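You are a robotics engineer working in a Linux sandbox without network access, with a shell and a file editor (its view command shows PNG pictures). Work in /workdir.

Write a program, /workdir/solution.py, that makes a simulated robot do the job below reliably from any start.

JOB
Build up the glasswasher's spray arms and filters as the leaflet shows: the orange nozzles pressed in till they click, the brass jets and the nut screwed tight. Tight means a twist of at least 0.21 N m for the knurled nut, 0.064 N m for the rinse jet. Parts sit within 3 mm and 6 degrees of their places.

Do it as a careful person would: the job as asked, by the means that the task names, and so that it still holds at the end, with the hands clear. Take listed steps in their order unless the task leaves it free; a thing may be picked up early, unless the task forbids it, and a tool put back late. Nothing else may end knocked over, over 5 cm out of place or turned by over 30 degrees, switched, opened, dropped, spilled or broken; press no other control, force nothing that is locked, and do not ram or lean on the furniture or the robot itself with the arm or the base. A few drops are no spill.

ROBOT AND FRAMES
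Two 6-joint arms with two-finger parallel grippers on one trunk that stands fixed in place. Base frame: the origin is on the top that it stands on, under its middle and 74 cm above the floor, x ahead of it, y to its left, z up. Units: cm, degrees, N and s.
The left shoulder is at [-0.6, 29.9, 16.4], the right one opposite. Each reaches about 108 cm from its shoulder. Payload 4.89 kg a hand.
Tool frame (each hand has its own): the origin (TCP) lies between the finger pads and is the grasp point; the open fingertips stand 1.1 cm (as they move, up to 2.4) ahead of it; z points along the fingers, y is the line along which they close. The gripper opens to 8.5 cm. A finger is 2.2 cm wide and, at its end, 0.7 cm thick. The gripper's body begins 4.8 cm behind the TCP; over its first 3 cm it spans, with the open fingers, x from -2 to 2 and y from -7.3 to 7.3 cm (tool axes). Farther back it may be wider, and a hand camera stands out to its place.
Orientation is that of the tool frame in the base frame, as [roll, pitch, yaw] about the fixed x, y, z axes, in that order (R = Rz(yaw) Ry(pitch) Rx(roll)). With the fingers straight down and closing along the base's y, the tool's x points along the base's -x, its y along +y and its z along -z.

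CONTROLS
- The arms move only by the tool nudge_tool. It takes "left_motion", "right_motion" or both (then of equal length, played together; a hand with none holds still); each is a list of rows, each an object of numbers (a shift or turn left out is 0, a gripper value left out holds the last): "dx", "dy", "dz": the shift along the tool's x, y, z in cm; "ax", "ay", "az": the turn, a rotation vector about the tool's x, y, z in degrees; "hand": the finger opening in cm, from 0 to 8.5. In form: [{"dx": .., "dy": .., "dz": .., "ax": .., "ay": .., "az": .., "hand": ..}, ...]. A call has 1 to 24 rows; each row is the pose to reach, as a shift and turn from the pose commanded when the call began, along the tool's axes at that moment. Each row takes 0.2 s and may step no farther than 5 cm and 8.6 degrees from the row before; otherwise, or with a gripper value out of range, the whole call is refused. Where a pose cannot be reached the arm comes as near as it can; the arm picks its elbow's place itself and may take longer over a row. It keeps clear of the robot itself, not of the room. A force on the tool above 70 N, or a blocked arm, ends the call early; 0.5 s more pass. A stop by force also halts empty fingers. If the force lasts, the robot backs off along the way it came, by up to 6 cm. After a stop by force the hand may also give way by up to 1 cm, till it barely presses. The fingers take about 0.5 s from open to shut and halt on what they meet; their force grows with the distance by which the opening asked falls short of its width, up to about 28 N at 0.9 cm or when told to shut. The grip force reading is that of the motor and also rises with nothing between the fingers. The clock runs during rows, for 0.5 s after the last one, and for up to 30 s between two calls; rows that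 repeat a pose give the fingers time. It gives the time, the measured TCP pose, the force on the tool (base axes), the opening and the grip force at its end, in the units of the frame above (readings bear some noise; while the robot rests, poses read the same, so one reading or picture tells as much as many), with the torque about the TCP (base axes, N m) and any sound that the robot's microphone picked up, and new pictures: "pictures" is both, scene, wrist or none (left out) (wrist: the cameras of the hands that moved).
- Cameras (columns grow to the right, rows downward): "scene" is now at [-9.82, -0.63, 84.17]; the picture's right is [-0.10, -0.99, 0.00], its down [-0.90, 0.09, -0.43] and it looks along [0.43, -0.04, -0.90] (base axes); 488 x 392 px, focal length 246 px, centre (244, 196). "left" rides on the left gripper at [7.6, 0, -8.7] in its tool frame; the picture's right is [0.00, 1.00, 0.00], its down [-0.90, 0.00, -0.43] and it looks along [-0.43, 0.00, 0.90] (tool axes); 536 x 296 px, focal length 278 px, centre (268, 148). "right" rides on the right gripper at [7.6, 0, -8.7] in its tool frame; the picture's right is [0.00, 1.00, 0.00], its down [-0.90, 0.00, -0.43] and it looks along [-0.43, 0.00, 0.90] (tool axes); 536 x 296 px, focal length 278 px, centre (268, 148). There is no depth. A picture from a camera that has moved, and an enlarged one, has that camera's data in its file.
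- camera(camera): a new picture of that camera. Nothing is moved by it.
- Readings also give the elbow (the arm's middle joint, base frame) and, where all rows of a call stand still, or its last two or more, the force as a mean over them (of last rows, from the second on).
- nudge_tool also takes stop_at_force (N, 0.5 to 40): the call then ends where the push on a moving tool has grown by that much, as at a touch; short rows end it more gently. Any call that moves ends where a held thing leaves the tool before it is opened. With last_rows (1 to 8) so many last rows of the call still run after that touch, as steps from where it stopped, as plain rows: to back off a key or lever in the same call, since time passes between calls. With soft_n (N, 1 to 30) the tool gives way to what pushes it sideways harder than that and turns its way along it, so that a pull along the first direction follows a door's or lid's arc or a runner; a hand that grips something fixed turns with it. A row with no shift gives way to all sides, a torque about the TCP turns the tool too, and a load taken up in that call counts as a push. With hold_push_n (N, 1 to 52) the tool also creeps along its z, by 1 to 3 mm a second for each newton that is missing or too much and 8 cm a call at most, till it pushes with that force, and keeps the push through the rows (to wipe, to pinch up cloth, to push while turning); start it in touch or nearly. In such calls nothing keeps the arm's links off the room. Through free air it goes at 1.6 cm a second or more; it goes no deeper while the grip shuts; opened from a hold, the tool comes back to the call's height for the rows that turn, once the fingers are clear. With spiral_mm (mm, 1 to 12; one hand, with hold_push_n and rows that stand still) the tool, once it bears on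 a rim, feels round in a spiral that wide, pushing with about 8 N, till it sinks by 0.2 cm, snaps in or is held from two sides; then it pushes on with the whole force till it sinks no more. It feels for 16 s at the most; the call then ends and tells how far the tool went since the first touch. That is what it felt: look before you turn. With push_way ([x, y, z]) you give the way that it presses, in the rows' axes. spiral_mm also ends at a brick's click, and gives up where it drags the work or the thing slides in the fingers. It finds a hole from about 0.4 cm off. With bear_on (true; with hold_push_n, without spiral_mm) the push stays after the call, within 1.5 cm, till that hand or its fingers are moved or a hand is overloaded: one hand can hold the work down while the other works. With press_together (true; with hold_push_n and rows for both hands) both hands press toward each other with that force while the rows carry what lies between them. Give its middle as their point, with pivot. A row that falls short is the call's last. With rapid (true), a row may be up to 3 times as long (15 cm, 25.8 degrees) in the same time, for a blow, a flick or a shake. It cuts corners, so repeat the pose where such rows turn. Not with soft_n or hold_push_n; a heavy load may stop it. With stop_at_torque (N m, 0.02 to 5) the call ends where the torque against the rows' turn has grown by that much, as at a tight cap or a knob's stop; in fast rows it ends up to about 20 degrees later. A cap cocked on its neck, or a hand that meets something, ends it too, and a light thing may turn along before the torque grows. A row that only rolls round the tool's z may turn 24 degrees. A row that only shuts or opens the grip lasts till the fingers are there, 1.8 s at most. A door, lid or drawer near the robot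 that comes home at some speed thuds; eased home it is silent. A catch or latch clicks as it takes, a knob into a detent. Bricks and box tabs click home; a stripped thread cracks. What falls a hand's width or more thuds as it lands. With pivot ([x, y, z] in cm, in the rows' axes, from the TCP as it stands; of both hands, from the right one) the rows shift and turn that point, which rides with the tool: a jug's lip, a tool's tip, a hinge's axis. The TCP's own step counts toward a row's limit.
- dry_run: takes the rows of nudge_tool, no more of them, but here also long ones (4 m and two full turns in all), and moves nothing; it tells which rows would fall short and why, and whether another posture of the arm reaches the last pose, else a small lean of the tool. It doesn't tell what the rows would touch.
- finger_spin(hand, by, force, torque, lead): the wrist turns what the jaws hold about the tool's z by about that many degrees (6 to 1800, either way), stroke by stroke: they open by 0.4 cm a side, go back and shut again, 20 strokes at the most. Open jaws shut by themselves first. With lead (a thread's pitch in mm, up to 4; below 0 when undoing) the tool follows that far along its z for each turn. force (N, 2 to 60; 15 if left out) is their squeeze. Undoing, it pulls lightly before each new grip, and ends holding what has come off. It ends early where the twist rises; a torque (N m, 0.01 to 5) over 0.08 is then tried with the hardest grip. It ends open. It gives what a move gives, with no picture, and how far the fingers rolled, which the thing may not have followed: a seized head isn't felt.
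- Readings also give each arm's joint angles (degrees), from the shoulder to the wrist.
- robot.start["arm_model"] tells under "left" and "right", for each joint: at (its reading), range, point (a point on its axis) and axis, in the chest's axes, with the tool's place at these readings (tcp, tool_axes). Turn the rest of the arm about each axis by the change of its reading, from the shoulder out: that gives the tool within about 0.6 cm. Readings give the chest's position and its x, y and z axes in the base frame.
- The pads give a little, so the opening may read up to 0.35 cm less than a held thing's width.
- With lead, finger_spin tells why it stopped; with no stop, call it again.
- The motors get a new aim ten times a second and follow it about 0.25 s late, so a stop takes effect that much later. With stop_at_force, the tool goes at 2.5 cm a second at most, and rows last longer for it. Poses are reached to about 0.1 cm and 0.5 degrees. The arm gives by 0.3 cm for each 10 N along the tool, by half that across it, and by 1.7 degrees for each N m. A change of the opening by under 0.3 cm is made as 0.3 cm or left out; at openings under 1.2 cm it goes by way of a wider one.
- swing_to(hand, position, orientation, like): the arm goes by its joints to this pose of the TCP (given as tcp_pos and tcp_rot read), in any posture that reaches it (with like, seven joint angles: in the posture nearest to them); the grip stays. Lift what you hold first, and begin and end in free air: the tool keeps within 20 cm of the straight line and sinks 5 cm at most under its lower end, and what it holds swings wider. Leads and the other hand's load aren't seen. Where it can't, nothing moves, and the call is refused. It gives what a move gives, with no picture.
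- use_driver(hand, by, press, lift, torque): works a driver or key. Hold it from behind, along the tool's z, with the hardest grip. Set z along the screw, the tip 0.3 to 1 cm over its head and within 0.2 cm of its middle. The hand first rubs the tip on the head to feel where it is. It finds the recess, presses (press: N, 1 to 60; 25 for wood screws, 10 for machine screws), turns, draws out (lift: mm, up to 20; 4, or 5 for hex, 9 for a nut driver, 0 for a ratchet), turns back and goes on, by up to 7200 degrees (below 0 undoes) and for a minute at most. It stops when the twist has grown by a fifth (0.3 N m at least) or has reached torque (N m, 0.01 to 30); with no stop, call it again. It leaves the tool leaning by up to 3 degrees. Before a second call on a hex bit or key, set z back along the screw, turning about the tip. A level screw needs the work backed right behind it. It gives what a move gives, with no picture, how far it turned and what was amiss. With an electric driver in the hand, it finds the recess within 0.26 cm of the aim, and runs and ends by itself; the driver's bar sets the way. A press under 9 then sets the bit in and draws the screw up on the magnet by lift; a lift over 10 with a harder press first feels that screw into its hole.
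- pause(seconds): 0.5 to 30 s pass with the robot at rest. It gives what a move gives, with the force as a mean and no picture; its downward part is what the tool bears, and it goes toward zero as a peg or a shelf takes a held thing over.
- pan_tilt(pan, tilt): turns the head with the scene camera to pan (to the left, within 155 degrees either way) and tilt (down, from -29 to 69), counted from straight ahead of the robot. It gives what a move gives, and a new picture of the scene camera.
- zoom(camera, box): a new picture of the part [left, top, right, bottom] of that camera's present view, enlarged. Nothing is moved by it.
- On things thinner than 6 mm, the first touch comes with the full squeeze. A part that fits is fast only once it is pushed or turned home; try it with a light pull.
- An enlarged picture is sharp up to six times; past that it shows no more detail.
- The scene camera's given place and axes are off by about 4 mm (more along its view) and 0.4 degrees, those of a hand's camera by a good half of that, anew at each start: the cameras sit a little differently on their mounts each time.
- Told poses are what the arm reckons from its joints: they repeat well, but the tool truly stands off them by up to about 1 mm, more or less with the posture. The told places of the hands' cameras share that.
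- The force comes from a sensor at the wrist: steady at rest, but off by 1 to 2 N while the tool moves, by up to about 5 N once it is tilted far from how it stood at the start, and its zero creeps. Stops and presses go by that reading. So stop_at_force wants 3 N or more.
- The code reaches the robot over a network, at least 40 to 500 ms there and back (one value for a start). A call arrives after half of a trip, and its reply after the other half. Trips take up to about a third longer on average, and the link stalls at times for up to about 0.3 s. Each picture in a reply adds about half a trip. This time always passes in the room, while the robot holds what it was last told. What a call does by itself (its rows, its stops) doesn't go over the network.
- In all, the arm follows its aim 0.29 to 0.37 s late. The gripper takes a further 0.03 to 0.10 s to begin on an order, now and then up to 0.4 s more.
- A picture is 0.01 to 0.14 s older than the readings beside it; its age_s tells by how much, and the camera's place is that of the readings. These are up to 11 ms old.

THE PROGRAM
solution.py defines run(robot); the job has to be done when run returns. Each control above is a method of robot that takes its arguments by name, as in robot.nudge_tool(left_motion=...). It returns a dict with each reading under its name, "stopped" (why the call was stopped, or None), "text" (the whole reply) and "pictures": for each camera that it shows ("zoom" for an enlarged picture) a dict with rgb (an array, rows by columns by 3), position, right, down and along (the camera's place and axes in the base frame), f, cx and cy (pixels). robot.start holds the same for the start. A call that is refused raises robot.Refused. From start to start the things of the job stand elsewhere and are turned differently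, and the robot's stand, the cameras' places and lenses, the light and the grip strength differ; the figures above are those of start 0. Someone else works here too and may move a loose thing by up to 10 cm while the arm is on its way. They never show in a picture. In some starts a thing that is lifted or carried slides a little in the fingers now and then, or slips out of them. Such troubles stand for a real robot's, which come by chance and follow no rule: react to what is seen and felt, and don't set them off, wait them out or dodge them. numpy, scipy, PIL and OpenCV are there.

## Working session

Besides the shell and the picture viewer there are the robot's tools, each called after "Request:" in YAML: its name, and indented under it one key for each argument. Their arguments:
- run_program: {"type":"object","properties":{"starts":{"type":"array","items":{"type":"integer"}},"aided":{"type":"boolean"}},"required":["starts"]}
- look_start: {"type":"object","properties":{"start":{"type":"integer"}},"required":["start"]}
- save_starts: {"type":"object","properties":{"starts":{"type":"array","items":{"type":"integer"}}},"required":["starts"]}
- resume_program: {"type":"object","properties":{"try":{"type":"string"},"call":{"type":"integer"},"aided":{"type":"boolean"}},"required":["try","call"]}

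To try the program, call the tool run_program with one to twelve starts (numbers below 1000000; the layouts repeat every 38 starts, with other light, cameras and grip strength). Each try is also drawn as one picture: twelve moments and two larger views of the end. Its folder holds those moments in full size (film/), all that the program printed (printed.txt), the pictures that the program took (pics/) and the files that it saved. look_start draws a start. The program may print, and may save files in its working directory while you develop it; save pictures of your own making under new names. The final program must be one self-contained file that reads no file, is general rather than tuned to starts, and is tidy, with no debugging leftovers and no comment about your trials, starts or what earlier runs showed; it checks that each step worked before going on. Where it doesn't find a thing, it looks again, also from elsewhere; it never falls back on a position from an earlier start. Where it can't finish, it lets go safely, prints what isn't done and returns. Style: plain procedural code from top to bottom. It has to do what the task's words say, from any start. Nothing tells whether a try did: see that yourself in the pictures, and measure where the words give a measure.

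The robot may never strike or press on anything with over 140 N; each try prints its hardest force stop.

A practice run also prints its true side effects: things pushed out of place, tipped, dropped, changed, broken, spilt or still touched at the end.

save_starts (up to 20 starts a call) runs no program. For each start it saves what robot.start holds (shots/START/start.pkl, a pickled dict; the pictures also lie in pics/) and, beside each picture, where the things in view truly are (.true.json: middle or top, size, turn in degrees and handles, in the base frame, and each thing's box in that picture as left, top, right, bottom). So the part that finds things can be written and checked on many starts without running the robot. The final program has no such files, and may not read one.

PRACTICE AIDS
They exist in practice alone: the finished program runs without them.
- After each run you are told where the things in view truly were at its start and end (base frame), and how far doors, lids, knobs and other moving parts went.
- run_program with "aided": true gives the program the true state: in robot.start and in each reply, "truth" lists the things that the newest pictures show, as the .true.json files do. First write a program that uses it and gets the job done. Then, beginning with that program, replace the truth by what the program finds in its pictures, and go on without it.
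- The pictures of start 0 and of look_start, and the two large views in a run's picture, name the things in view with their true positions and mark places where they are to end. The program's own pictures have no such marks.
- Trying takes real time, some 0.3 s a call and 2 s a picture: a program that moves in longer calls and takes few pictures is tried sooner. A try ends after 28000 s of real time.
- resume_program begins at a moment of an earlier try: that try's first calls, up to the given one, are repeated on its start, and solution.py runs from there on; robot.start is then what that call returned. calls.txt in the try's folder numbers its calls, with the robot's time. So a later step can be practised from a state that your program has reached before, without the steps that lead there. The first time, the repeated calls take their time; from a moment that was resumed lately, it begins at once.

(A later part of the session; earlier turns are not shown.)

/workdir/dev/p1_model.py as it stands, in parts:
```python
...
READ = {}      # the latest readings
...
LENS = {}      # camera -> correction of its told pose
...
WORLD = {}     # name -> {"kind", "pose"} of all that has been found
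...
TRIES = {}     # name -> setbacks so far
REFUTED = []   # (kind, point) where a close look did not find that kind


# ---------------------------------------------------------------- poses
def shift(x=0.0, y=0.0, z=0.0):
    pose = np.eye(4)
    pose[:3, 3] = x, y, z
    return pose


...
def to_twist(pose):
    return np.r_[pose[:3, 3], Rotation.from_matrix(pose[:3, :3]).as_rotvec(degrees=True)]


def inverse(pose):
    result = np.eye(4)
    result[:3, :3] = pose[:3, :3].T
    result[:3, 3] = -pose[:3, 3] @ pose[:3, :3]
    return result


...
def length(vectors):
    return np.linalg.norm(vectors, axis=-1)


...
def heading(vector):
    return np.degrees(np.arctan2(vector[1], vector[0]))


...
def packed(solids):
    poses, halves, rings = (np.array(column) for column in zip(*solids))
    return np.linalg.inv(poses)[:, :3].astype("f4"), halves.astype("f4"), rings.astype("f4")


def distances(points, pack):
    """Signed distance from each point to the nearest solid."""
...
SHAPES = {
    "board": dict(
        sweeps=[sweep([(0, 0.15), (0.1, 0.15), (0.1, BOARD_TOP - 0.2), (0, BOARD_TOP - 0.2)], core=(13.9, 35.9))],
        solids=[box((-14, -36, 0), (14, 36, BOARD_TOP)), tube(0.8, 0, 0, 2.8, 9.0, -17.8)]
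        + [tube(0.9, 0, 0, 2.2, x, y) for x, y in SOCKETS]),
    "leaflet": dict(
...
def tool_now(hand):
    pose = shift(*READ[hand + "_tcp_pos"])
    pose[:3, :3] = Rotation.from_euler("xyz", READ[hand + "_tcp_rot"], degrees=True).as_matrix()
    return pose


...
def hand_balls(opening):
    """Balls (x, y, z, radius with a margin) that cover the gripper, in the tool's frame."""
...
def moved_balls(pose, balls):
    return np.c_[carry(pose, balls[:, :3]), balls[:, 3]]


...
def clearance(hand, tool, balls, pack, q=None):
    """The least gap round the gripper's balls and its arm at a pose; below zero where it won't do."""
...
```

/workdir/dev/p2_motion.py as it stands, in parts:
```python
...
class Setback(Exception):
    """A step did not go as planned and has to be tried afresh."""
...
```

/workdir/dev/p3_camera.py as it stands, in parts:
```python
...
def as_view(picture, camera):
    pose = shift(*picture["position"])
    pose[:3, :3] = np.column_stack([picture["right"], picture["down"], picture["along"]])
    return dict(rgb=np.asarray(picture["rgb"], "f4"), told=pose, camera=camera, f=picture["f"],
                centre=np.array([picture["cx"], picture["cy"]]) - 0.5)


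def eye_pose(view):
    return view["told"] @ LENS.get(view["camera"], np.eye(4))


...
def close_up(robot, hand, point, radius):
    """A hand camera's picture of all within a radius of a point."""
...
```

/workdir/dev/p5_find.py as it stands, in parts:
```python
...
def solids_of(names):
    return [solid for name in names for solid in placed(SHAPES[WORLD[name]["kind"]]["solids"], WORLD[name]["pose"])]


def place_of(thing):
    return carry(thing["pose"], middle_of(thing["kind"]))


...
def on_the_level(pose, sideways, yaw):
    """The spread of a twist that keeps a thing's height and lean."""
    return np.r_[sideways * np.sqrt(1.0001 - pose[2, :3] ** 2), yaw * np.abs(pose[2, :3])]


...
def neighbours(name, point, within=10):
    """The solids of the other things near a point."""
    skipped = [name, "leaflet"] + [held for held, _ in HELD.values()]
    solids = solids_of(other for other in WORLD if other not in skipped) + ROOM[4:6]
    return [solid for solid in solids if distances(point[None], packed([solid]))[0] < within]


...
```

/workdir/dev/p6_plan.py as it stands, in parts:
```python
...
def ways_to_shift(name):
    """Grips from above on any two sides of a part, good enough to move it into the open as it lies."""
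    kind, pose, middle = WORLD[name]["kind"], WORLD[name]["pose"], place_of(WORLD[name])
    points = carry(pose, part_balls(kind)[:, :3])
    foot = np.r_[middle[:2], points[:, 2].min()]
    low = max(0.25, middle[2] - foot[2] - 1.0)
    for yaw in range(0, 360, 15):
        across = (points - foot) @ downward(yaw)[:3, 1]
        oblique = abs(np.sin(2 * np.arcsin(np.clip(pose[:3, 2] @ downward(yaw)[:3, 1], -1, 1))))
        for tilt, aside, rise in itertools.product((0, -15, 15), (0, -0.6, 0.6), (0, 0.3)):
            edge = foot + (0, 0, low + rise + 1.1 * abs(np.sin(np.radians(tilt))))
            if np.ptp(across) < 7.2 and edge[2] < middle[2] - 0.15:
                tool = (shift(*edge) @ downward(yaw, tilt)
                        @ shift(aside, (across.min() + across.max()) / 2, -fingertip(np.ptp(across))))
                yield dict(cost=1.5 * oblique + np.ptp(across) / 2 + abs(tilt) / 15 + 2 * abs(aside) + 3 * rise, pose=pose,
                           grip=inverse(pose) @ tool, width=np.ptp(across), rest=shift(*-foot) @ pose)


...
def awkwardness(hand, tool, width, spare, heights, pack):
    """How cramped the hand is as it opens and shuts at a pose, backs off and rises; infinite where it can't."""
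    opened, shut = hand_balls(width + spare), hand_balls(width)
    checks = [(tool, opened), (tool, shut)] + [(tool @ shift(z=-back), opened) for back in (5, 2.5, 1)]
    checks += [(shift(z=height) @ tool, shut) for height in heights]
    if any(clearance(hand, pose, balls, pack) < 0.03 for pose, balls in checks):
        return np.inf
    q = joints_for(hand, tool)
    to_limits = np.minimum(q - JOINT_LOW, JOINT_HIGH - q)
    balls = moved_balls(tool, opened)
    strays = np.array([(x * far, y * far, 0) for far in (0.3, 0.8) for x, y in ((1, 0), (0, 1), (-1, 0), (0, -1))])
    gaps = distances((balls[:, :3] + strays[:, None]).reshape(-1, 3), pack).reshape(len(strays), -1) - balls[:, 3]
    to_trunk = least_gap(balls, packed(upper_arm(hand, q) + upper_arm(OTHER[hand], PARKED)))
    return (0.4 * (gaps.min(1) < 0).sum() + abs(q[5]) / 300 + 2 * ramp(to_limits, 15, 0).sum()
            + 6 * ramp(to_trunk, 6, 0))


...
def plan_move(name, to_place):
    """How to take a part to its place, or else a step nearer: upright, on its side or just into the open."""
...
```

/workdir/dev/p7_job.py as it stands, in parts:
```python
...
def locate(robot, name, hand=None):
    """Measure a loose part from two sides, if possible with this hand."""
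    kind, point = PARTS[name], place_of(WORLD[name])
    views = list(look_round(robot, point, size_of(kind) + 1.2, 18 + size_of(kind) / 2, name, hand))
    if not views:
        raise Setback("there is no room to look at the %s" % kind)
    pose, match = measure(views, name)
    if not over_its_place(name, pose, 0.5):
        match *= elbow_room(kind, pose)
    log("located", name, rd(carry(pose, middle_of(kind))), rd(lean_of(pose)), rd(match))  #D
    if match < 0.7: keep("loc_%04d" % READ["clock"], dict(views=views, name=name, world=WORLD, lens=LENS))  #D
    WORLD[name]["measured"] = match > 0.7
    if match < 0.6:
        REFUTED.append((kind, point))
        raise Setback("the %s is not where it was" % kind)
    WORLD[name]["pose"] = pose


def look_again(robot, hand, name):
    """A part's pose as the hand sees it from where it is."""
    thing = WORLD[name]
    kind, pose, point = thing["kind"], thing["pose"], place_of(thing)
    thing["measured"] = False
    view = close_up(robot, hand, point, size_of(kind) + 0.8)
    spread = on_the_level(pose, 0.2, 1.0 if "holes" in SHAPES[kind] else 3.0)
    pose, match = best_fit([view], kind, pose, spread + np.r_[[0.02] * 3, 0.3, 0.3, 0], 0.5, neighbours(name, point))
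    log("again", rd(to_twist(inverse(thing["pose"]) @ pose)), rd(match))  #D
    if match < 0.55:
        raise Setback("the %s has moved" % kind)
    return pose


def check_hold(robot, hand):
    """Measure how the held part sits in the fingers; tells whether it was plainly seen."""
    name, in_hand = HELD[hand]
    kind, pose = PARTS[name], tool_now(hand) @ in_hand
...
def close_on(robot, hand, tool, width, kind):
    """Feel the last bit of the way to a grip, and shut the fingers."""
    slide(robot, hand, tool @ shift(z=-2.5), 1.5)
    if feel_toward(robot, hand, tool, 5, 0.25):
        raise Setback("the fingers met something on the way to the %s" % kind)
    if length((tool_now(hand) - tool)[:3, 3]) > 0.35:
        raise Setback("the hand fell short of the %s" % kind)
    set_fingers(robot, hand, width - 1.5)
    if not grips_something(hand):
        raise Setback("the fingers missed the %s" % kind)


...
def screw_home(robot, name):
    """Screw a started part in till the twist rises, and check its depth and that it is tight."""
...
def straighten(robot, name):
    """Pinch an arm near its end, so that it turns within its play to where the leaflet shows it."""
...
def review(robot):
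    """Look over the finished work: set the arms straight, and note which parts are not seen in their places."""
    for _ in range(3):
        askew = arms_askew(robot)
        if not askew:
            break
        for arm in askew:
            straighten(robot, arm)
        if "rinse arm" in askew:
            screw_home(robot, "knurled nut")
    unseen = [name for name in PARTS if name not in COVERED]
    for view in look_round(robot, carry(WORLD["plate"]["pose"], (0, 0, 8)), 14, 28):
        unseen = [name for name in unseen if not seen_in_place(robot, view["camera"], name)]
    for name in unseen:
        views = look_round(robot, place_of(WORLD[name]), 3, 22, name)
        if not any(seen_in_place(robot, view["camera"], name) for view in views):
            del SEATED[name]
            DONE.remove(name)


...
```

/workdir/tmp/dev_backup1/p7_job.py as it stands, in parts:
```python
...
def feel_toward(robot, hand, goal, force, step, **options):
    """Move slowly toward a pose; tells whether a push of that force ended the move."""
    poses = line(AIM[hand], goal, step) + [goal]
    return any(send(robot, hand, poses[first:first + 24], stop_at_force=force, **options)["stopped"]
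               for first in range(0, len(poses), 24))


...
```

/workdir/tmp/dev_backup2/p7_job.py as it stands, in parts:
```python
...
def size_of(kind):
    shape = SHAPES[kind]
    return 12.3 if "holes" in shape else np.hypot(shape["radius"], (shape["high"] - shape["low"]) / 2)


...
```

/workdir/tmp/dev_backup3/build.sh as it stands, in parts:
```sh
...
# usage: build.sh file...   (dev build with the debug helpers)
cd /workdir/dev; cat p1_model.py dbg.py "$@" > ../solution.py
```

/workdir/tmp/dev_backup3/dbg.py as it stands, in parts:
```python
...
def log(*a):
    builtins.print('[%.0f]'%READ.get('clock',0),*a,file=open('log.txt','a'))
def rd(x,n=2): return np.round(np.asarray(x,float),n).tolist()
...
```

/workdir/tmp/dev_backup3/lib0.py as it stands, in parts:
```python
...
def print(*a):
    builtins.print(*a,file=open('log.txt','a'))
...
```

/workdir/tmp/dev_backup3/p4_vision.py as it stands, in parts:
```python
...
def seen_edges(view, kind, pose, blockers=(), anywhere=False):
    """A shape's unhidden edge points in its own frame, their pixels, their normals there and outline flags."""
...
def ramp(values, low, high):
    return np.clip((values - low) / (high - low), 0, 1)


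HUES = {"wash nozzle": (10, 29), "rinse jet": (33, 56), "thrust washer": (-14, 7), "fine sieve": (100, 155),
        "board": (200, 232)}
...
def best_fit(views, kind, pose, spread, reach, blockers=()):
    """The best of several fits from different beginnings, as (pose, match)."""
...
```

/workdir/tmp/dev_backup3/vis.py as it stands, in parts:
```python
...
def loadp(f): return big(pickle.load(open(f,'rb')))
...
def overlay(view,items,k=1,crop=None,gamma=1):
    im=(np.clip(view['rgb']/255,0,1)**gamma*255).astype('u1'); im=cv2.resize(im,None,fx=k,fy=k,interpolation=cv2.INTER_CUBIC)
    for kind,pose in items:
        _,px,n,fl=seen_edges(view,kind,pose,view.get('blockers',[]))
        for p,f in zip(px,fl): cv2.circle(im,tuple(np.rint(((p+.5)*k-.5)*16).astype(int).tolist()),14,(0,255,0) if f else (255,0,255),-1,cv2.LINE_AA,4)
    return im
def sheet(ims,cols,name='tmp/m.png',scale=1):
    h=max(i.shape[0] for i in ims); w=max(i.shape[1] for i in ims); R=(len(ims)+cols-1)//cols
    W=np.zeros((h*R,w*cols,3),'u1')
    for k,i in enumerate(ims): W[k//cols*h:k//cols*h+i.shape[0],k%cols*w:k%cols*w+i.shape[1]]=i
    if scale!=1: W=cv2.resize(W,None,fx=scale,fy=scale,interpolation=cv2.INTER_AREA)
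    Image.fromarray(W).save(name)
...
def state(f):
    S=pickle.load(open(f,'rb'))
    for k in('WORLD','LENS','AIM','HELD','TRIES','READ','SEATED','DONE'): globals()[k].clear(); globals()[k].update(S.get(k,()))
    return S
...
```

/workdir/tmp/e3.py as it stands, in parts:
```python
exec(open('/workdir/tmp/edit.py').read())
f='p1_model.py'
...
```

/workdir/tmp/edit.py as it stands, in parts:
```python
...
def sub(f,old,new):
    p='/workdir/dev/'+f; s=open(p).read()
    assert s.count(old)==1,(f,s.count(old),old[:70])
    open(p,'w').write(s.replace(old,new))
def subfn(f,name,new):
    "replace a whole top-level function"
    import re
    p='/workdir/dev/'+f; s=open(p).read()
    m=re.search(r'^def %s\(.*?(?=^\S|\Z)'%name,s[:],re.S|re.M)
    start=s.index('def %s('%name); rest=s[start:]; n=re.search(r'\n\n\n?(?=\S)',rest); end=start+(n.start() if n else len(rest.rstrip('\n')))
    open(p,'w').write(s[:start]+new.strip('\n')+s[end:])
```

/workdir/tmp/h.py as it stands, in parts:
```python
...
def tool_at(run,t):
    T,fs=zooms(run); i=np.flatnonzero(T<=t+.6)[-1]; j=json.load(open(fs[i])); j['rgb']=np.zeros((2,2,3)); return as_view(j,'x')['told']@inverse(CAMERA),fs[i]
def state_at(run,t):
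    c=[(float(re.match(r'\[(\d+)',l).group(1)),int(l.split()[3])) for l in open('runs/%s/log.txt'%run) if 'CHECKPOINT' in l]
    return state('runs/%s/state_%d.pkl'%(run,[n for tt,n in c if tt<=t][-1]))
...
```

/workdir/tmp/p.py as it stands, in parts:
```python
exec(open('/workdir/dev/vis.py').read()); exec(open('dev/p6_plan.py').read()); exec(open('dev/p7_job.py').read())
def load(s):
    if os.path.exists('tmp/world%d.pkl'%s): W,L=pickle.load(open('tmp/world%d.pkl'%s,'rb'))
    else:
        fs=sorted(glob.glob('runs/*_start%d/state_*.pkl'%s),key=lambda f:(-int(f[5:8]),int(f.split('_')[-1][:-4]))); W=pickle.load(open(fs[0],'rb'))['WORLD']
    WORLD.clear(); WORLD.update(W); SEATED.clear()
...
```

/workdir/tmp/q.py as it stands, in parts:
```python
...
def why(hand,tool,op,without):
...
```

```bash
cd /workdir; grep -vE "hardest press|line up" runs/033_start8/log.txt | grep -A40 "CHECKPOINT.*rinse jet 3" | cut -c1-220 | head -48; echo; grep -B12 -m1 "SETBACK" runs/033_start1/log.txt | cut -c1-220
```

```text
[2476] == CHECKPOINT 849 rinse jet 3
[2485] located rinse jet 4 [15.26, -30.55, 0.87] 90.0 0.8
[2485] PLAN rinse jet 4 left [30.39, -30.22, 2.06] lean 90.0 slant 15.0 15.0 spare 1.2 cost 7.33
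[2493] again [-0.0, -0.0, 0.09, 0.12, 0.0, 0.0] 0.86
[2498] SETBACK rinse jet 4 the fingers met something on the way to the rinse jet
[2509] resync left [-0.16, 0.11, 0.16, 0.3, 0.0, 0.0]
[2510] survey plate [-0.04, 0.01, -0.0, -0.0, -0.0, -0.01] 0.95
[2510] survey {'rinse jet 4': [15.3, -30.7, 0.9, 0.77]}
[2524] resync left [0.22, -0.17, 0.05, 0.07, 0.1, -0.09]
[2528] located rinse jet 4 [15.25, -30.55, 0.87] 90.0 0.85
[2528] PLAN rinse jet 4 left [28.07, -32.88, 2.06] lean 90.0 slant 15.0 15.0 spare 1.2 cost 7.81
[2534] again [-0.0, 0.03, 0.04, -0.01, 0.0, 0.0] 0.89
[2539] SETBACK rinse jet 4 the fingers met something on the way to the rinse jet
[2551] survey plate [-0.05, 0.01, -0.0, -0.0, -0.0, -0.02] 0.95
[2551] survey {'rinse jet 4': [15.3, -30.7, 0.9, 0.85]}
[2570] located rinse jet 4 [15.24, -30.57, 0.87] 90.0 0.82
[2570] PLAN rinse jet 4 left [32.68, -23.68, 2.06] lean 90.0 slant 15.0 15.0 spare 1.2 cost 8.33
[2576] again [-0.0, 0.0, 0.04, -0.01, 0.01, 0.0] 0.87
[2581] SETBACK rinse jet 4 the fingers met something on the way to the rinse jet
[2593] survey plate [-0.04, 0.01, -0.0, -0.0, -0.0, -0.01] 0.95
[2593] survey {'rinse jet 4': [15.3, -30.7, 0.9, 0.83]}
[2611] located rinse jet 4 [15.25, -30.57, 0.87] 90.0 0.83
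[2611] PLAN rinse jet 4 left [28.89, -31.73, 2.06] lean 90.0 slant 15.0 15.0 spare 1.2 cost 7.88
[2617] again [-0.0, -0.02, 0.03, 0.13, 0.01, 0.0] 0.86
[2622] SETBACK rinse jet 4 the fingers met something on the way to the rinse jet
[2634] survey plate [-0.05, 0.0, -0.0, -0.0, -0.0, -0.02] 0.95
[2634] survey {'rinse jet 4': [15.3, -30.7, 0.9, 0.84]}
[2653] located rinse jet 4 [15.24, -30.55, 0.87] 90.0 0.84
[2653] PLAN rinse jet 4 left [28.62, -29.57, 2.06] lean 90.0 slant 15.0 15.0 spare 1.2 cost 8.84
[2659] again [-0.0, 0.0, 0.04, -0.07, 0.0, 0.0] 0.89
[2664] SETBACK rinse jet 4 the fingers met something on the way to the rinse jet
[2676] survey plate [-0.04, 0.01, -0.0, -0.0, -0.0, -0.01] 0.94
[2676] survey {'rinse jet 4': [15.3, -30.7, 0.9, 0.83]}
[2693] located rinse jet 4 [15.28, -30.57, 0.87] 90.0 0.9
[2693] PLAN rinse jet 4 left [36.39, -26.77, 2.06] lean 90.0 slant 15.0 15.0 spare 1.2 cost 8.58
[2699] again [-0.0, 0.0, 0.09, 0.56, 0.01, 0.0] 0.86
[2704] SETBACK rinse jet 4 the fingers met something on the way to the rinse jet
[2716] survey plate [-0.05, 0.0, -0.0, -0.0, -0.0, -0.03] 0.95
[2716] survey {'rinse jet 4': [15.3, -30.7, 0.9, 0.84]}
[2735] located rinse jet 4 [15.26, -30.57, 0.87] 90.0 0.87
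[2735] PLAN rinse jet 4 left [26.61, -29.77, 2.06] lean 90.0 slant 15.0 15.0 spare 0.6 cost 8.83

[1878]   thread taken True 0.0 [-0.1, -0.2, 1.1]
[1883] in place? rinse jet 1 [-0.06, -0.01, 0.01, -0.1, 0.23, -0.0] 0.91
[1887] again [-0.08, 0.01, 0.0, 0.0, 0.05, 0.01] 0.9
[1892]     finger_spin {'hand': 'left', 'by': 1339.2, 'lead': 1.25, 'torque': 0.1} ['fingers rolled: 1050.0', 'strokes: 7']
[1954]   spun [0.05, -0.01, -0.03] -151.1 [0.1, -0.1, 1.4]
[1956]     finger_spin {'hand': 'left', 'by': 360.0, 'lead': 1.25, 'torque': 0.1} ['fingers rolled: 18.0', 'strokes: 2', 'stopped: the twist at the wrist rose to the torque asked for']
[1976]   spun [0.05, -0.01, -0.03] 4.8 [0.6, -0.3, 1.5]
[1980]   twist 1.0 0.1 rest -0.01
[1984] == CHECKPOINT 732 rinse jet 1
[1992] located rinse jet 2 [15.5, -32.46, 0.95] 0.0 0.85
[1992] PLAN rinse jet 2 left [30.0, -28.5, 1.7] lean 0.0 slant 40.0 40.0 spare 1.2 cost 5.91
[2002] again [0.0, 0.01, 0.0, 0.01, 0.01, -0.0] 0.94
[2006] SETBACK rinse jet 2 the fingers met something on the way to the rinse jet
```

View /workdir/runs/033_start8/film.png

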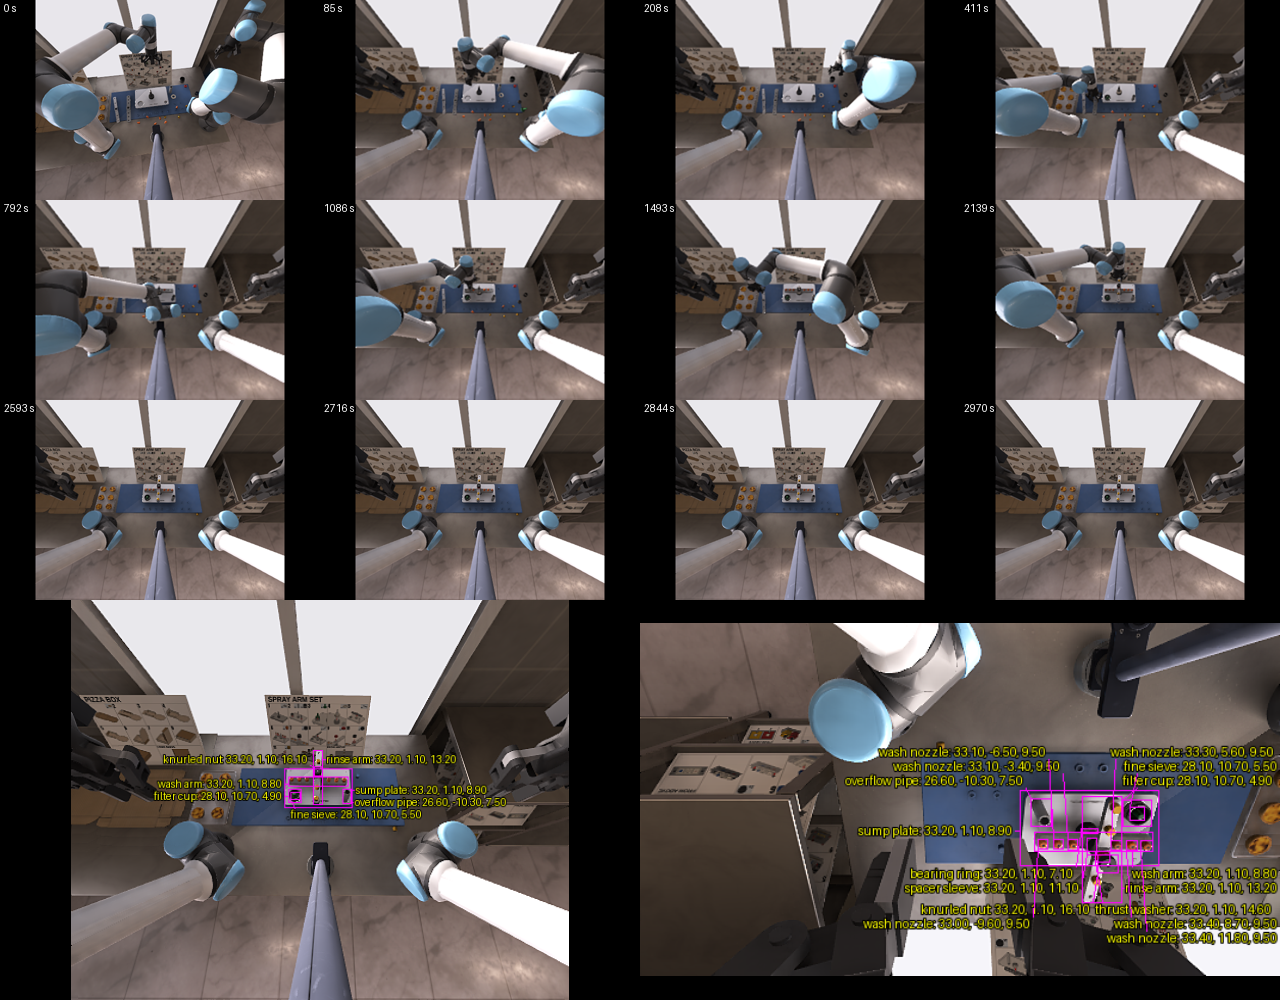

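```bash
cd /workdir; cat > tmp/a.py <<'EOF'
__name__='x'; exec(open('tmp/h.py').read())
for s in (1,2,4,5,6,8,9,10):
    state_at('033_start%d'%s,400); b=WORLD['board']['pose']; print(s,rd(b[:3,3]),rd(heading(b[:3,0])),rd(WORLD['plate']['pose'][:3,3]))
ims=[]
for run,ts in (('033_start8',(2493,2534,2576)),('033_start1',(2002,))):
  for t in ts:
    state_at(run,t); tool,f=tool_at(run,t); g=tool@shift(z=5); hb=moved_balls(g,hand_balls(1.74+1.2)); d=distances(hb[:,:3],packed(solids_of(['board'])))-hb[:,3]; i=d.argmin()
    print(run,t,f,'tcp',rd(g[:3,3]),'z',rd(g[:3,2]),'y',rd(g[:3,1]),'gap',rd(d[i]),rd(hand_balls(2.94)[i]),rd(hb[i]))
    j=json.load(open(f)); j['rgb']=np.array(Image.open(f[:-5]+'.png').convert('RGB')); v=as_view(j,'left'); ims.append(overlay(v,[('board',WORLD['board']['pose'])]))
sheet(ims,2)
EOF
python3 tmp/a.py; grep -E "^ *[0-9]+ +(249[3-9]|250[0-3])\." runs/033_start8/calls.txt | cut -c1-200
```

```text
1 [30.46, 1.15, 0.0] 0.04 [33.21, 1.04, 1.2]
2 [30.55, 0.97, -0.0] 0.27 [33.31, 0.91, 1.19]
4 [30.55, 1.09, -0.01] 0.16 [33.25, 1.03, 1.18]
5 [30.67, 1.12, -0.0] 0.3 [33.35, 1.06, 1.2]
6 [30.51, 6.08, -0.01] 0.0 [33.34, 6.03, 1.2]
8 [30.65, 1.05, -0.01] 0.13 [33.36, 1.0, 1.2]
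9 [30.56, 1.08, -0.01] 0.21 [33.27, 1.07, 1.19]
10 [30.5, 1.14, -0.01] 0.26 [33.19, 1.05, 1.2]
033_start8 2493 runs/033_start8/pics/923_zoom.json tcp [15.91, -30.49, 2.94] z [-0.25, 0.0, -0.97] y [-0.0, -1.0, -0.0] gap 0.11 [1.1, -2.82, 1.63, 0.04] [16.56, -27.66, 1.09, 0.04]
033_start8 2534 runs/033_start8/pics/946_zoom.json tcp [15.97, -30.65, 2.91] z [-0.26, -0.0, -0.97] y [0.0, -1.0, 0.0] gap 0.07 [1.1, -2.82, 1.63, 0.04] [16.61, -27.83, 1.05, 0.04]
033_start8 2576 runs/033_start8/pics/968_zoom.json tcp [15.95, -30.6, 2.92] z [-0.26, 0.0, -0.97] y [0.0, -1.0, -0.0] gap 0.08 [1.1, -2.82, 1.63, 0.04] [16.59, -27.77, 1.07, 0.04]
033_start1 2002 runs/033_start1/pics/802_zoom.json tcp [16.34, -32.38, 2.73] z [-0.64, 0.0, -0.76] y [0.0, 1.0, 0.0] gap 0.18 [-1.1, -1.47, 0.78, 0.04] [16.68, -33.84, 1.42, 0.04]
856 2493.1 s zoom
857 2495.0 s nudge_tool
858 2497.9 s nudge_tool
859 2501.0 s nudge_tool
```

View /workdir/tmp/m.png

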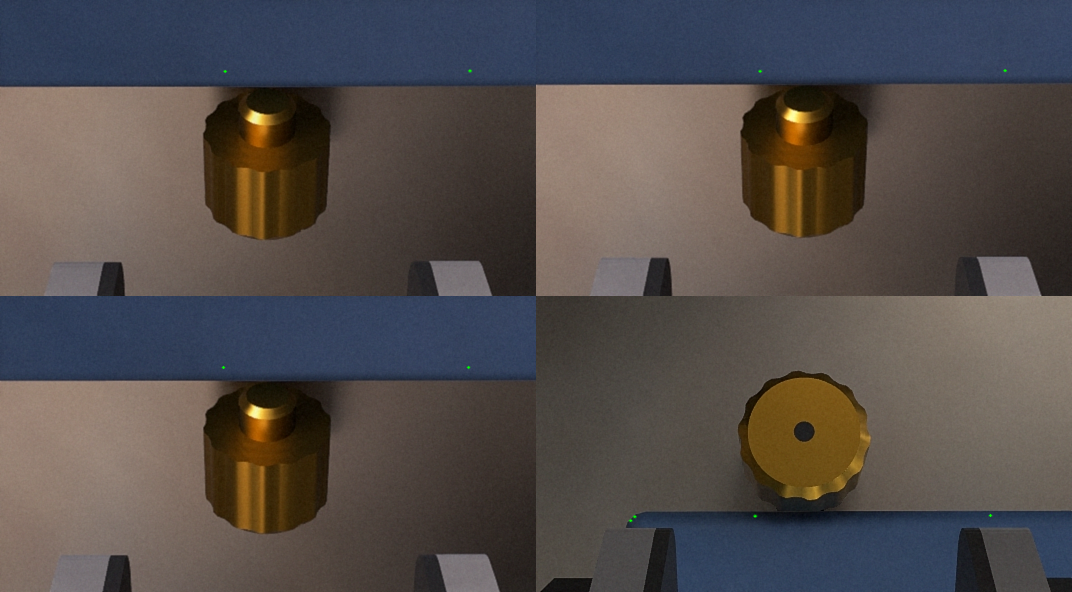

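```bash
cd /workdir; for s in 5 6 10; do echo "--- $s"; grep -vE "hardest press|line up|resync|survey plate" runs/033_start$s/log.txt | grep -B3 -A2 "SETBACK" | sed -E "s/survey \{.*/survey/" | cut -c1-170; done; ls runs/033_start6/*.pkl | grep -v state
```

```text
--- 5
[1129] located wash nozzle 5 [29.99, -26.81, 2.35] 0.0 0.89
[1129] PLAN wash nozzle 5 left final lean 0.0 slant 0.0 0.0 spare 1.2 cost 1.09
[1135] again [0.02, -0.02, 0.0, 0.01, 0.0, -0.0] 0.91
[1142] SETBACK wash nozzle 5 the fingers missed the wash nozzle
[1151] survey
[1174] located wash nozzle 5 [21.79, -29.66, 2.0] 90.0 0.87
--
[2354]   twist 1.0 0.11 rest -0.04
[2358] == CHECKPOINT 871 rinse jet 3
[2372] located rinse jet 4 [17.79, -11.91, 2.15] 0.0 0.59
[2372] SETBACK rinse jet 4 the rinse jet is not where it was
[2384] survey
[2401] located rinse jet 4 [48.5, 3.68, 0.87] 90.0 0.31
[2401] SETBACK rinse jet 4 the rinse jet is not where it was
[2410] survey
[2438] located rinse jet 4 [17.73, -11.94, 2.15] 0.0 0.81
--- 6
[440] located wash nozzle 1 [24.92, -9.66, 1.99] 90.0 0.91
[440] PLAN wash nozzle 1 left [30.18, -22.67, 1.99] lean 90.0 slant 0.0 0.0 spare 1.2 cost 2.83
[452] again [0.0, 0.0, 0.0, 0.0, 0.0, 0.0] 0.0
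[452] SETBACK wash nozzle 1 the wash nozzle has moved
[461] survey
[488] located wash nozzle 1 [16.72, 16.37, 1.99] 90.0 0.92
--
[601] PLAN wash nozzle 2 right [33.0, -15.0, 2.09] lean 0.0 slant 40.0 50.0 spare 1.2 cost 5.47
[607] again [-0.0, 0.02, 0.09, 0.09, -0.01, 0.0] 0.95
[619]    send right 22 None {} | stopped in row 9 (right hand): the held thing left the tool; the commanded pose is now the ['heard: thud', 'stopped in row 9 (right hand)
[619] SETBACK wash nozzle 2 the wash nozzle slipped from the fingers
[627] survey
[662] located wash nozzle 2 [9.36, -7.2, 0.8] 90.0 0.96
--
[1012] located wash nozzle 4 [24.93, -9.65, 1.99] 90.0 0.91
[1012] PLAN wash nozzle 4 left [30.18, -22.67, 1.99] lean 90.0 slant 0.0 0.0 spare 1.2 cost 2.82
[1025] again [0.0, 0.0, 0.0, 0.0, 0.0, 0.0] 0.0
[1025] SETBACK wash nozzle 4 the wash nozzle has moved
[1034] survey
[1061] located wash nozzle 4 [24.93, -9.67, 1.99] 90.0 0.89
[1061] PLAN wash nozzle 4 left [30.18, -25.67, 1.99] lean 90.0 slant 0.0 0.0 spare 1.2 cost 3.3
[1075] again [0.0, 0.0, 0.0, 0.0, 0.0, 0.0] 0.0
[1075] SETBACK wash nozzle 4 the wash nozzle has moved
[1085] survey
[1112] located wash nozzle 4 [24.94, -9.66, 1.99] 90.0 0.92
[1112] PLAN wash nozzle 4 left [33.25, -24.0, 1.99] lean 90.0 slant 0.0 0.0 spare 1.2 cost 3.91
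[1126] again [0.0, 0.0, 0.0, 0.0, 0.0, 0.0] 0.0
[1126] SETBACK wash nozzle 4 the wash nozzle has moved
[1136] survey
[1166] located wash nozzle 4 [10.45, 2.63, 0.8] 90.0 0.93
--
[1298] located wash nozzle 5 [24.95, -9.66, 1.99] 90.0 0.88
[1298] PLAN wash nozzle 5 left [30.18, -22.67, 1.99] lean 90.0 slant 0.0 0.0 spare 1.2 cost 2.83
[1311] again [0.0, 0.0, 0.0, 0.0, 0.0, 0.0] 0.0
[1311] SETBACK wash nozzle 5 the wash nozzle has moved
[1320] survey
[1344] located wash nozzle 5 [24.95, -9.66, 1.99] 90.0 0.86
--- 10
[332] located wash arm [30.39, 21.57, 2.39] 0.0 0.98
[332] PLAN wash arm left final lean 0.0 slant 20.0 20.0 spare 1.2 cost 3.18
[339] again [-0.1, -0.33, 0.0, 0.02, -0.02, 0.22] 0.26
[339] SETBACK wash arm the wash arm has moved
[347] survey
[367] located wash arm [27.44, 17.43, 2.39] 0.0 0.95
runs/033_start6/first.pkl
runs/033_start6/fit_0451.pkl
runs/033_start6/fit_1024.pkl
runs/033_start6/fit_1075.pkl
runs/033_start6/fit_1126.pkl
runs/033_start6/fit_1310.pkl
runs/033_start6/fit_1585.pkl
runs/033_start6/fit_2073.pkl
runs/033_start6/fit_2531.pkl
runs/033_start6/fit_2753.pkl
runs/033_start6/fit_2769.pkl
```

```bash
cd /workdir; cat > tmp/a.py <<'EOF'
__name__='x'; exec(open('tmp/h.py').read())
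ims=[]
F=loadp('runs/033_start6/fit_0451.pkl'); LENS.update(F['lens']); v=F['views'][0]
ims.append(overlay(dict(v,blockers=[]),[(F['kind'],F['pose'])])); print(len(seen_edges(v,F['kind'],F['pose'],v['blockers'])[0]),len(seen_edges(v,F['kind'],F['pose'],F['blockers'])[0]), rd(eye_pose(v)[:3,3]))
for f in sorted(glob.glob('runs/033_start5/loc_*.pkl'))[:1]:
    F=loadp(f); LENS.update(F['lens']); w=F['world'][F['name']]
    ims+= [overlay(v,[(w['kind'],w['pose'])]) for v in F['views']]
state_at('033_start5',1135); tool,f=tool_at('033_start5',1135); ims.append(np.array(Image.open(f[:-5]+'.png').convert('RGB')))
sheet(ims,2)
EOF
python3 tmp/a.py; grep -A9 "^\[1344\]" runs/033_start6/log.txt | cut -c1-150;  grep -hE "^\[[0-9]+\] (located|again|hold|in place)" runs/033_start*/log.txt | awk '{k=$2; v=$NF; if(v<0.75) print k,$3,$4,v}' | sed -E 's/\[[-0-9., ]*//' | sort | awk '{printf "%s; ",$0}' | cut -c1-1500
```

```text
76 0 [26.87, -2.41, 17.56]
[1344] located wash nozzle 5 [24.95, -9.66, 1.99] 90.0 0.86
[1344] PLAN wash nozzle 5 left [33.25, -18.0, 1.99] lean 90.0 slant 0.0 0.0 spare 1.2 cost 3.31
[1359] again [-0.0, 0.03, 0.01, -0.12, -0.01, -0.0] 0.76
[1379] set down -0.12
[1391] located wash nozzle 5 [32.63, -17.45, 1.99] 90.0 0.89
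[1391] PLAN wash nozzle 5 left [33.0, -15.0, 2.09] lean 0.0 slant 30.0 60.0 spare 1.2 cost 4.46
[1396] again [-0.01, -0.01, -0.08, 0.03, 0.08, 0.0] 0.9
[1411] hold [0.01, -0.12, -0.01, -0.13, 0.42, -0.0] 0.92
[1419] set down 0.1
[1441] located wash nozzle 5 [33.12, -15.04, 2.34] 0.0 0.9
[1441] PLAN wash nozzle 5 left final lean 0.0 slant 0.0 0.0 spare 1.2 cost 1.43
again ; again ; again ; again ; again ; again ; hold ; in place? filter 0.36; in place? filter 0.38; in place? filter 0.39; in place? filter 0.39; in place? filter 0.39; in place? filter 0.46; in place? filter 0.47; in place? filter 0.48; in place? filter 0.48; in place? filter 0.5; in place? filter 0.52; in place? filter 0.55; in place? fine 0.22; in place? fine 0.24; in place? fine 0.26; in place? fine 0.27; in place? fine 0.29; in place? fine 0.3; in place? fine 0.33; in place? fine 0.33; in place? fine 0.35; in place? fine 0.36; in place? fine 0.37; in place? fine 0.38; in place? fine 0.38; in place? fine 0.38; in place? fine 0.72; in place? rinse 0.44; in place? rinse 0.54; in place? rinse 0.56; in place? rinse 0.58; in place? rinse 0.58; in place? rinse 0.58; in place? rinse 0.58; in place? rinse 0.59; in place? rinse 0.59; in place? rinse 0.6; in place? rinse 0.62; in place? rinse 0.64; in place? rinse 0.65; in place? rinse 0.66; in place? rinse 0.66; in place? rinse 0.67; in place? rinse 0.68; in place? rinse 0.68; in place? rinse 0.68; in place? rinse 0.69; in place? rinse 0.71; in place? rinse 0.73; in place? wash 0.0; in place? wash 0.0; in place? wash 0.0; in place? wash 0.0; in place? wash 0.0; in place? wash 0.0; in place? wash 0.0; in place? wash 0.0; in place? wash 0.0; in place? wash 0.0; in place? wash 0.0; in place? wash 0.0; in place? wash 0.0; in place? wash 0.0; in place? wash 0.0; in place?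 wash 0.0; in place? wash 0.0; in place? wash 0.0; in place? was
```

View /workdir/tmp/m.png

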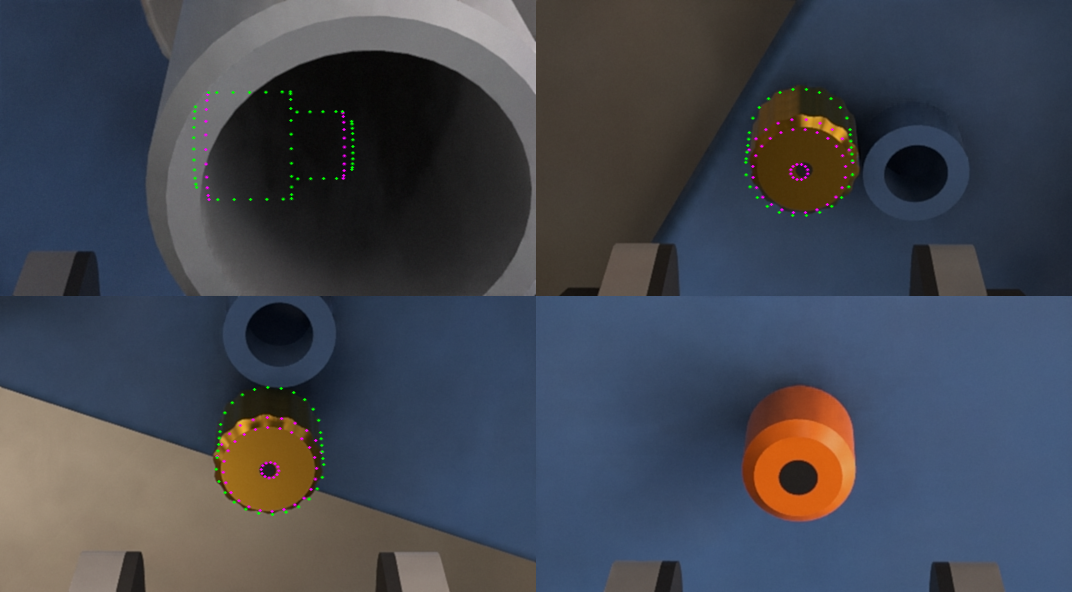

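```bash
cd /workdir; for s in 1 2 4 5 6 9 10; do echo "--- $s"; awk '/CHECKPOINT.*rinse jet 4/{p=1} p' runs/033_start$s/log.txt | grep -E "arms|filter cup|fine sieve|twist|SETB|END" | sed -E 's/in place\? //; s/\[([-0-9.]+), ([-0-9.]+), ([-0-9.]+), [^]]*\]/(\1 \2 \3)/' | cut -c1-70 | tr '\n' ';' | cut -c1-520; echo; done; grep -hE "in place\? (rinse jet|wash nozzle|knurled|thrust|spacer|bearing|overflow|filter|fine|wash arm|rinse arm)" -B1 runs/033_start*/log.txt | grep -A1 -E "thread taken|worked|  at " | grep "in place" | awk '{k=$4" "$5; v=$NF; if(!(k in m)||v<m[k])m[k]=v} END{for(k in m)print k,m[k]}' | tr '\n' ';'; grep -hE "^\[[0-9]+\] (again|hold)" runs/033_start*/log.txt | awk '$NF<0.75 && $NF>0{print $2,$NF}' | tr '\n' ';'; grep -h "located" runs/033_start*/log.txt | awk '$NF<0.78{print $3,$4,$NF}' | tr '\n' ';'
```

```text
--- 1
[2753] arms [-1.14, -3.32];[2803]   twist 2.0 0.29 rest 0.01;[2816] arms [0.32, -2.38];[2856]   twist 6.0 0.4 rest 0.01;[2870] arms [0.16, -1.72];[2901]   twist 1.0 0.33 rest 0.01;[2910] filter cup (-0.0 0.04 0.01) 0.47;[2910] fine sieve (0.09 -0.24 -0.06) 0.26;[2926] filter cup (-0.18 -0.27 -0.05) 0.36;[2926] fine sieve (-0.1 -0.01 -0.01) 0.33;[2933] filter cup (-0.04 -0.0 0.01) 0.9;[2936] fine sieve (-0.01 -0.02 0.01) 0.84;[2955] END [] {'rinse jet 2': 2};

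--- 2
[2082] arms [-2.19, -2.29];[2127]   twist 2.0 0.34 rest 0.01;[2139] arms [0.42, -0.84];[2147] filter cup (0.01 0.02 0.0) 0.5;[2147] fine sieve (0.09 -0.17 -0.04) 0.29;[2157] filter cup (-0.11 -0.08 -0.01) 0.39;[2157] fine sieve (0.06 0.08 0.02) 0.37;[2162] filter cup (0.01 0.04 0.01) 0.88;[2164] fine sieve (0.08 0.09 0.0) 0.89;[2180] END [] {};

--- 4
[2530] arms [-2.31, -4.03];[2617]   twist 21.0 0.28 rest 0.02;[2632] arms [-0.16, -1.73];[2666]   twist 1.0 0.27 rest 0.02;[2681] arms [-0.43, -0.91];[2690] filter cup (0.02 -0.03 -0.01) 0.46;[2690] fine sieve (0.14 -0.29 -0.07) 0.24;[2710] filter cup (0.02 -0.05 0.0) 0.38;[2710] fine sieve (0.0 -0.25 -0.04) 0.33;[2720] filter cup (0.0 -0.1 0.01) 0.93;[2724] fine sieve (0.05 -0.11 0.01) 0.85;[2745] END [] {};

--- 5
[2596] arms [-1.65, -3.44];[2642]   twist 1.0 0.28 rest -0.01;[2655] arms [-0.02, -1.83];[2684]   twist 1.0 0.37 rest -0.02;[2697] arms [-0.15, -1.39];[2729]   twist 2.0 0.33 rest -0.03;[2738] filter cup (0.05 -0.05 -0.01) 0.48;[2738] fine sieve (0.1 -0.28 -0.06) 0.27;[2752] filter cup (0.01 -0.05 -0.0) 0.39;[2752] fine sieve (-0.01 0.06 0.01) 0.38;[2758] filter cup (0.02 0.0 0.02) 0.86;[2761] fine sieve (0.04 0.04 0.01) 0.83;[2779] END [] {'wash nozzle 5': 1, 'rinse jet 4': 2};

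--- 6
[2666] arms [0.4, -3.02];[2706]   twist 6.0 0.26 rest -0.01;[2718] arms [1.0, -0.49];[2745] arms [0.21, -0.81];[2754] filter cup (0.05 -0.02 -0.01) 0.55;[2754] fine sieve (0.14 -0.28 -0.07) 0.35;[2770] fine sieve (0.1 -0.1 -0.01) 0.38;[2776] fine sieve (0.09 0.07 0.01) 0.84;[2794] END [] {'wash nozzle 1': 1, 'wash nozzle 2': 1, 'wash nozzle 4';

--- 9
[2479] arms [-1.61, -3.25];[2526]   twist 1.0 0.27 rest 0.06;[2539] arms [-0.18, -1.2];[2568]   twist 1.0 0.29 rest 0.04;[2581] arms [-0.37, -0.86];[2588] filter cup (0.07 -0.13 -0.02) 0.48;[2588] fine sieve (0.15 -0.26 -0.06) 0.22;[2604] filter cup (0.01 -0.06 -0.0) 0.39;[2604] fine sieve (0.06 -0.13 -0.02) 0.36;[2611] filter cup (0.04 0.02 0.02) 0.9;[2614] fine sieve (0.1 0.01 0.01) 0.9;[2632] END [] {};

--- 10
[2427] arms [-0.56, -3.3];[2456]   twist 2.0 0.38 rest 0.03;[2469] arms [0.38, -2.0];[2499]   twist 3.0 0.35 rest 0.02;[2512] arms [0.0, -1.74];[2540]   twist 1.0 0.31 rest 0.0;[2547] filter cup (0.03 -0.09 -0.02) 0.52;[2547] fine sieve (0.09 -0.27 -0.06) 0.3;[2558] fine sieve (-0.07 0.07 0.01) 0.38;[2563] fine sieve (0.08 -0.04 0.01) 0.81;[2580] END [] {'wash arm': 1};

rinse jet 0.87;knurled nut 0.9;rinse arm 0.93;fine sieve 0.72;thrust washer 0.88;wash nozzle 0.91;spacer sleeve 0.8;filter cup 0.9;bearing ring 0.88;wash arm 0.85;overflow pipe 0.84;again 0.26;hold 0.73;wash nozzle 0.75;rinse arm 0.77;rinse jet 0.59;rinse jet 0.31;
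```

```bash
cd /workdir; python3 - <<'EOF'
exec(open('/workdir/tmp/edit.py').read())
sub('p1_model.py','''REFUTED = []   # (kind, point) where a close look did not find that kind
''','''REFUTED = []   # (kind, point) where a close look did not find that kind
BUMPED = []    # the tool's poses that the fingers could not get to
''')
f='p6_plan.py'
sub(f,'''    checks += [(shift(z=height) @ tool, shut) for height in heights]
    if any(clearance(hand, pose, balls, pack) < 0.03 for pose, balls in checks):
        return np.inf
''','''    checks += [(shift(z=height) @ tool, shut) for height in heights]
    bumps = sum(length(off[:3, 3]) < 0.35 and off[2, 2] > 0.99 and abs(off[1, 1]) > 0.98
                for off in (inverse(tool) @ pose for pose in BUMPED))
    if bumps > 1 or any(clearance(hand, pose, balls, pack) < 0.03 for pose, balls in checks):
        return np.inf
''')
sub(f,'''    return (0.4 * (gaps.min(1) < 0).sum() + abs(q[5]) / 300 + 2 * ramp(to_limits, 15, 0).sum()
            + 6 * ramp(to_trunk, 6, 0))''','''    return ((gaps.min(1) < 0) @ np.repeat((1.2, 0.3), 4) + abs(q[5]) / 300 + 2 * ramp(to_limits, 15, 0).sum()
            + 6 * ramp(to_trunk, 6, 0) + 3 * bumps)''')
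sub(f,'''itertools.product((0, -15, 15), (0, -0.6, 0.6), (0, 0.3)):''','''itertools.product((0, -15, 15), (0, -0.45, 0.45, -0.85, 0.85), (0, 0.3)):''')
sub(f,'''                yield dict(cost=1.5 * oblique + np.ptp(across) / 2 + abs(tilt) / 15 + 2 * abs(aside) + 3 * rise, pose=pose,
                           grip=inverse(pose) @ tool, width=np.ptp(across), rest=shift(*-foot) @ pose)''',
'''                cost = 1.5 * oblique + np.ptp(across) / 2 + abs(tilt) / 15 + 2 * abs(aside) + 3 * rise
                yield dict(cost=cost, pose=pose, grip=inverse(pose) @ tool, width=np.ptp(across),
                           rest=shift(*-foot) @ pose)''')
f='p7_job.py'
sub(f,'''    if feel_toward(robot, hand, tool, 5, 0.25):
        raise Setback("the fingers met something on the way to the %s" % kind)
    if length((tool_now(hand) - tool)[:3, 3]) > 0.35:
        raise Setback("the hand fell short of the %s" % kind)
''','''    if feel_toward(robot, hand, tool, 5, 0.25) or length((tool_now(hand) - tool)[:3, 3]) > 0.35:
        log("  short by", rd(to_twist(inverse(tool) @ tool_now(hand))), READ[hand + "_wrist_force"])  #D
        BUMPED.append(tool)
        raise Setback("the fingers did not get round the %s" % kind)
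''')
sub(f,'''    if match < 0.6:
        REFUTED''','''    if match < (0.5 if kind in HUES else 0.6):
        REFUTED''')
subfn(f,'look_again','''
def look_again(robot, hand, name):
    """A part's pose as the hand sees it from where it is, unless something stands before it."""
    thing = WORLD[name]
    kind, pose, point = thing["kind"], thing["pose"], place_of(thing)
    thing["measured"] = False
    view, blockers = close_up(robot, hand, point, size_of(kind) + 0.8), neighbours(name, point)
    if len(seen_edges(view, kind, pose, blockers)[0]) < 0.45 * len(seen_edges(view, kind, pose)[0]):
        log("again hidden")  #D
        return pose
    spread = on_the_level(pose, 0.2, 1.0 if "holes" in SHAPES[kind] else 3.0)
    pose, match = best_fit([view], kind, pose, spread + np.r_[[0.02] * 3, 0.3, 0.3, 0], 0.5, blockers)
    log("again", rd(to_twist(inverse(thing["pose"]) @ pose)), rd(match))  #D
    if match < 0.5:
        raise Setback("the %s has moved" % kind)
    return pose
''')
sub(f,'''        for arm in askew:
            straighten(robot, arm)
        if "rinse arm" in askew:
            screw_home(robot, "knurled nut")
''','''        for arm in askew:
            straighten(robot, arm)
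    screw_home(robot, "knurled nut")
''')
EOF
cat > tmp/q2.py <<'EOF'
import sys; sys.argv=sys.argv[:1]; __name__='x'
exec(open('tmp/q.py').read())
state('runs/033_start8/state_849.pkl'); n='rinse jet 4'; print(rd(place_of(WORLD[n])))
for k in range(7):
    t0=time.time(); m=plan_move(n,True)
    if not m: print(None); break
    g=m['pose']@m['grip']; print(m['hand'],rd(m['cost']),rd(g[:3,3]),rd(g[:3,2]),rd(g[:3,1]),m['spare'],why(m['hand'],g,m['width']+m['spare'],n),'%.0fs'%(time.time()-t0)); BUMPED.append(g)
EOF
python3 tmp/q2.py
```

```text
[15.25, -30.67, 0.87]
left 8.01 [15.88, -30.67, 2.89] [-0.26, 0.0, -0.97] [-0.0, -1.0, -0.0] 1.2 (0.2, 'board', 'hand', (1.1, -2.8, 1.6, 0.0)) 2s
left 8.83 [15.05, -30.66, 3.1] [-0.25, -0.07, -0.97] [0.26, -0.97, 0.0] 1.2 (0.3, 'board', 'hand', (1.1, 3.0, 1.6, 0.0)) 3s
left 10.8 [15.45, -30.67, 3.01] [-0.26, 0.0, -0.97] [-0.0, -1.0, -0.0] 1.2 (0.1, 'oarm', 'hand', (0.0, 5.3, -5.6, 2.2)) 2s
left 11.01 [15.88, -30.67, 2.89] [-0.26, 0.0, -0.97] [-0.0, -1.0, -0.0] 1.2 (0.2, 'board', 'hand', (1.1, -2.8, 1.6, 0.0)) 2s
left 11.83 [15.05, -30.66, 3.1] [-0.25, -0.07, -0.97] [0.26, -0.97, 0.0] 1.2 (0.3, 'board', 'hand', (1.1, 3.0, 1.6, 0.0)) 2s
left 13.8 [15.45, -30.67, 3.01] [-0.26, 0.0, -0.97] [-0.0, -1.0, -0.0] 1.2 (0.1, 'oarm', 'hand', (0.0, 5.3, -5.6, 2.2)) 1s
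left 8.63 [15.06, -30.67, 3.11] [-0.26, 0.0, -0.97] [-0.0, -1.0, -0.0] 1.2 (-0.2, 'oarm', 'hand', (0.0, 5.3, -5.6, 2.2)) 2s
```

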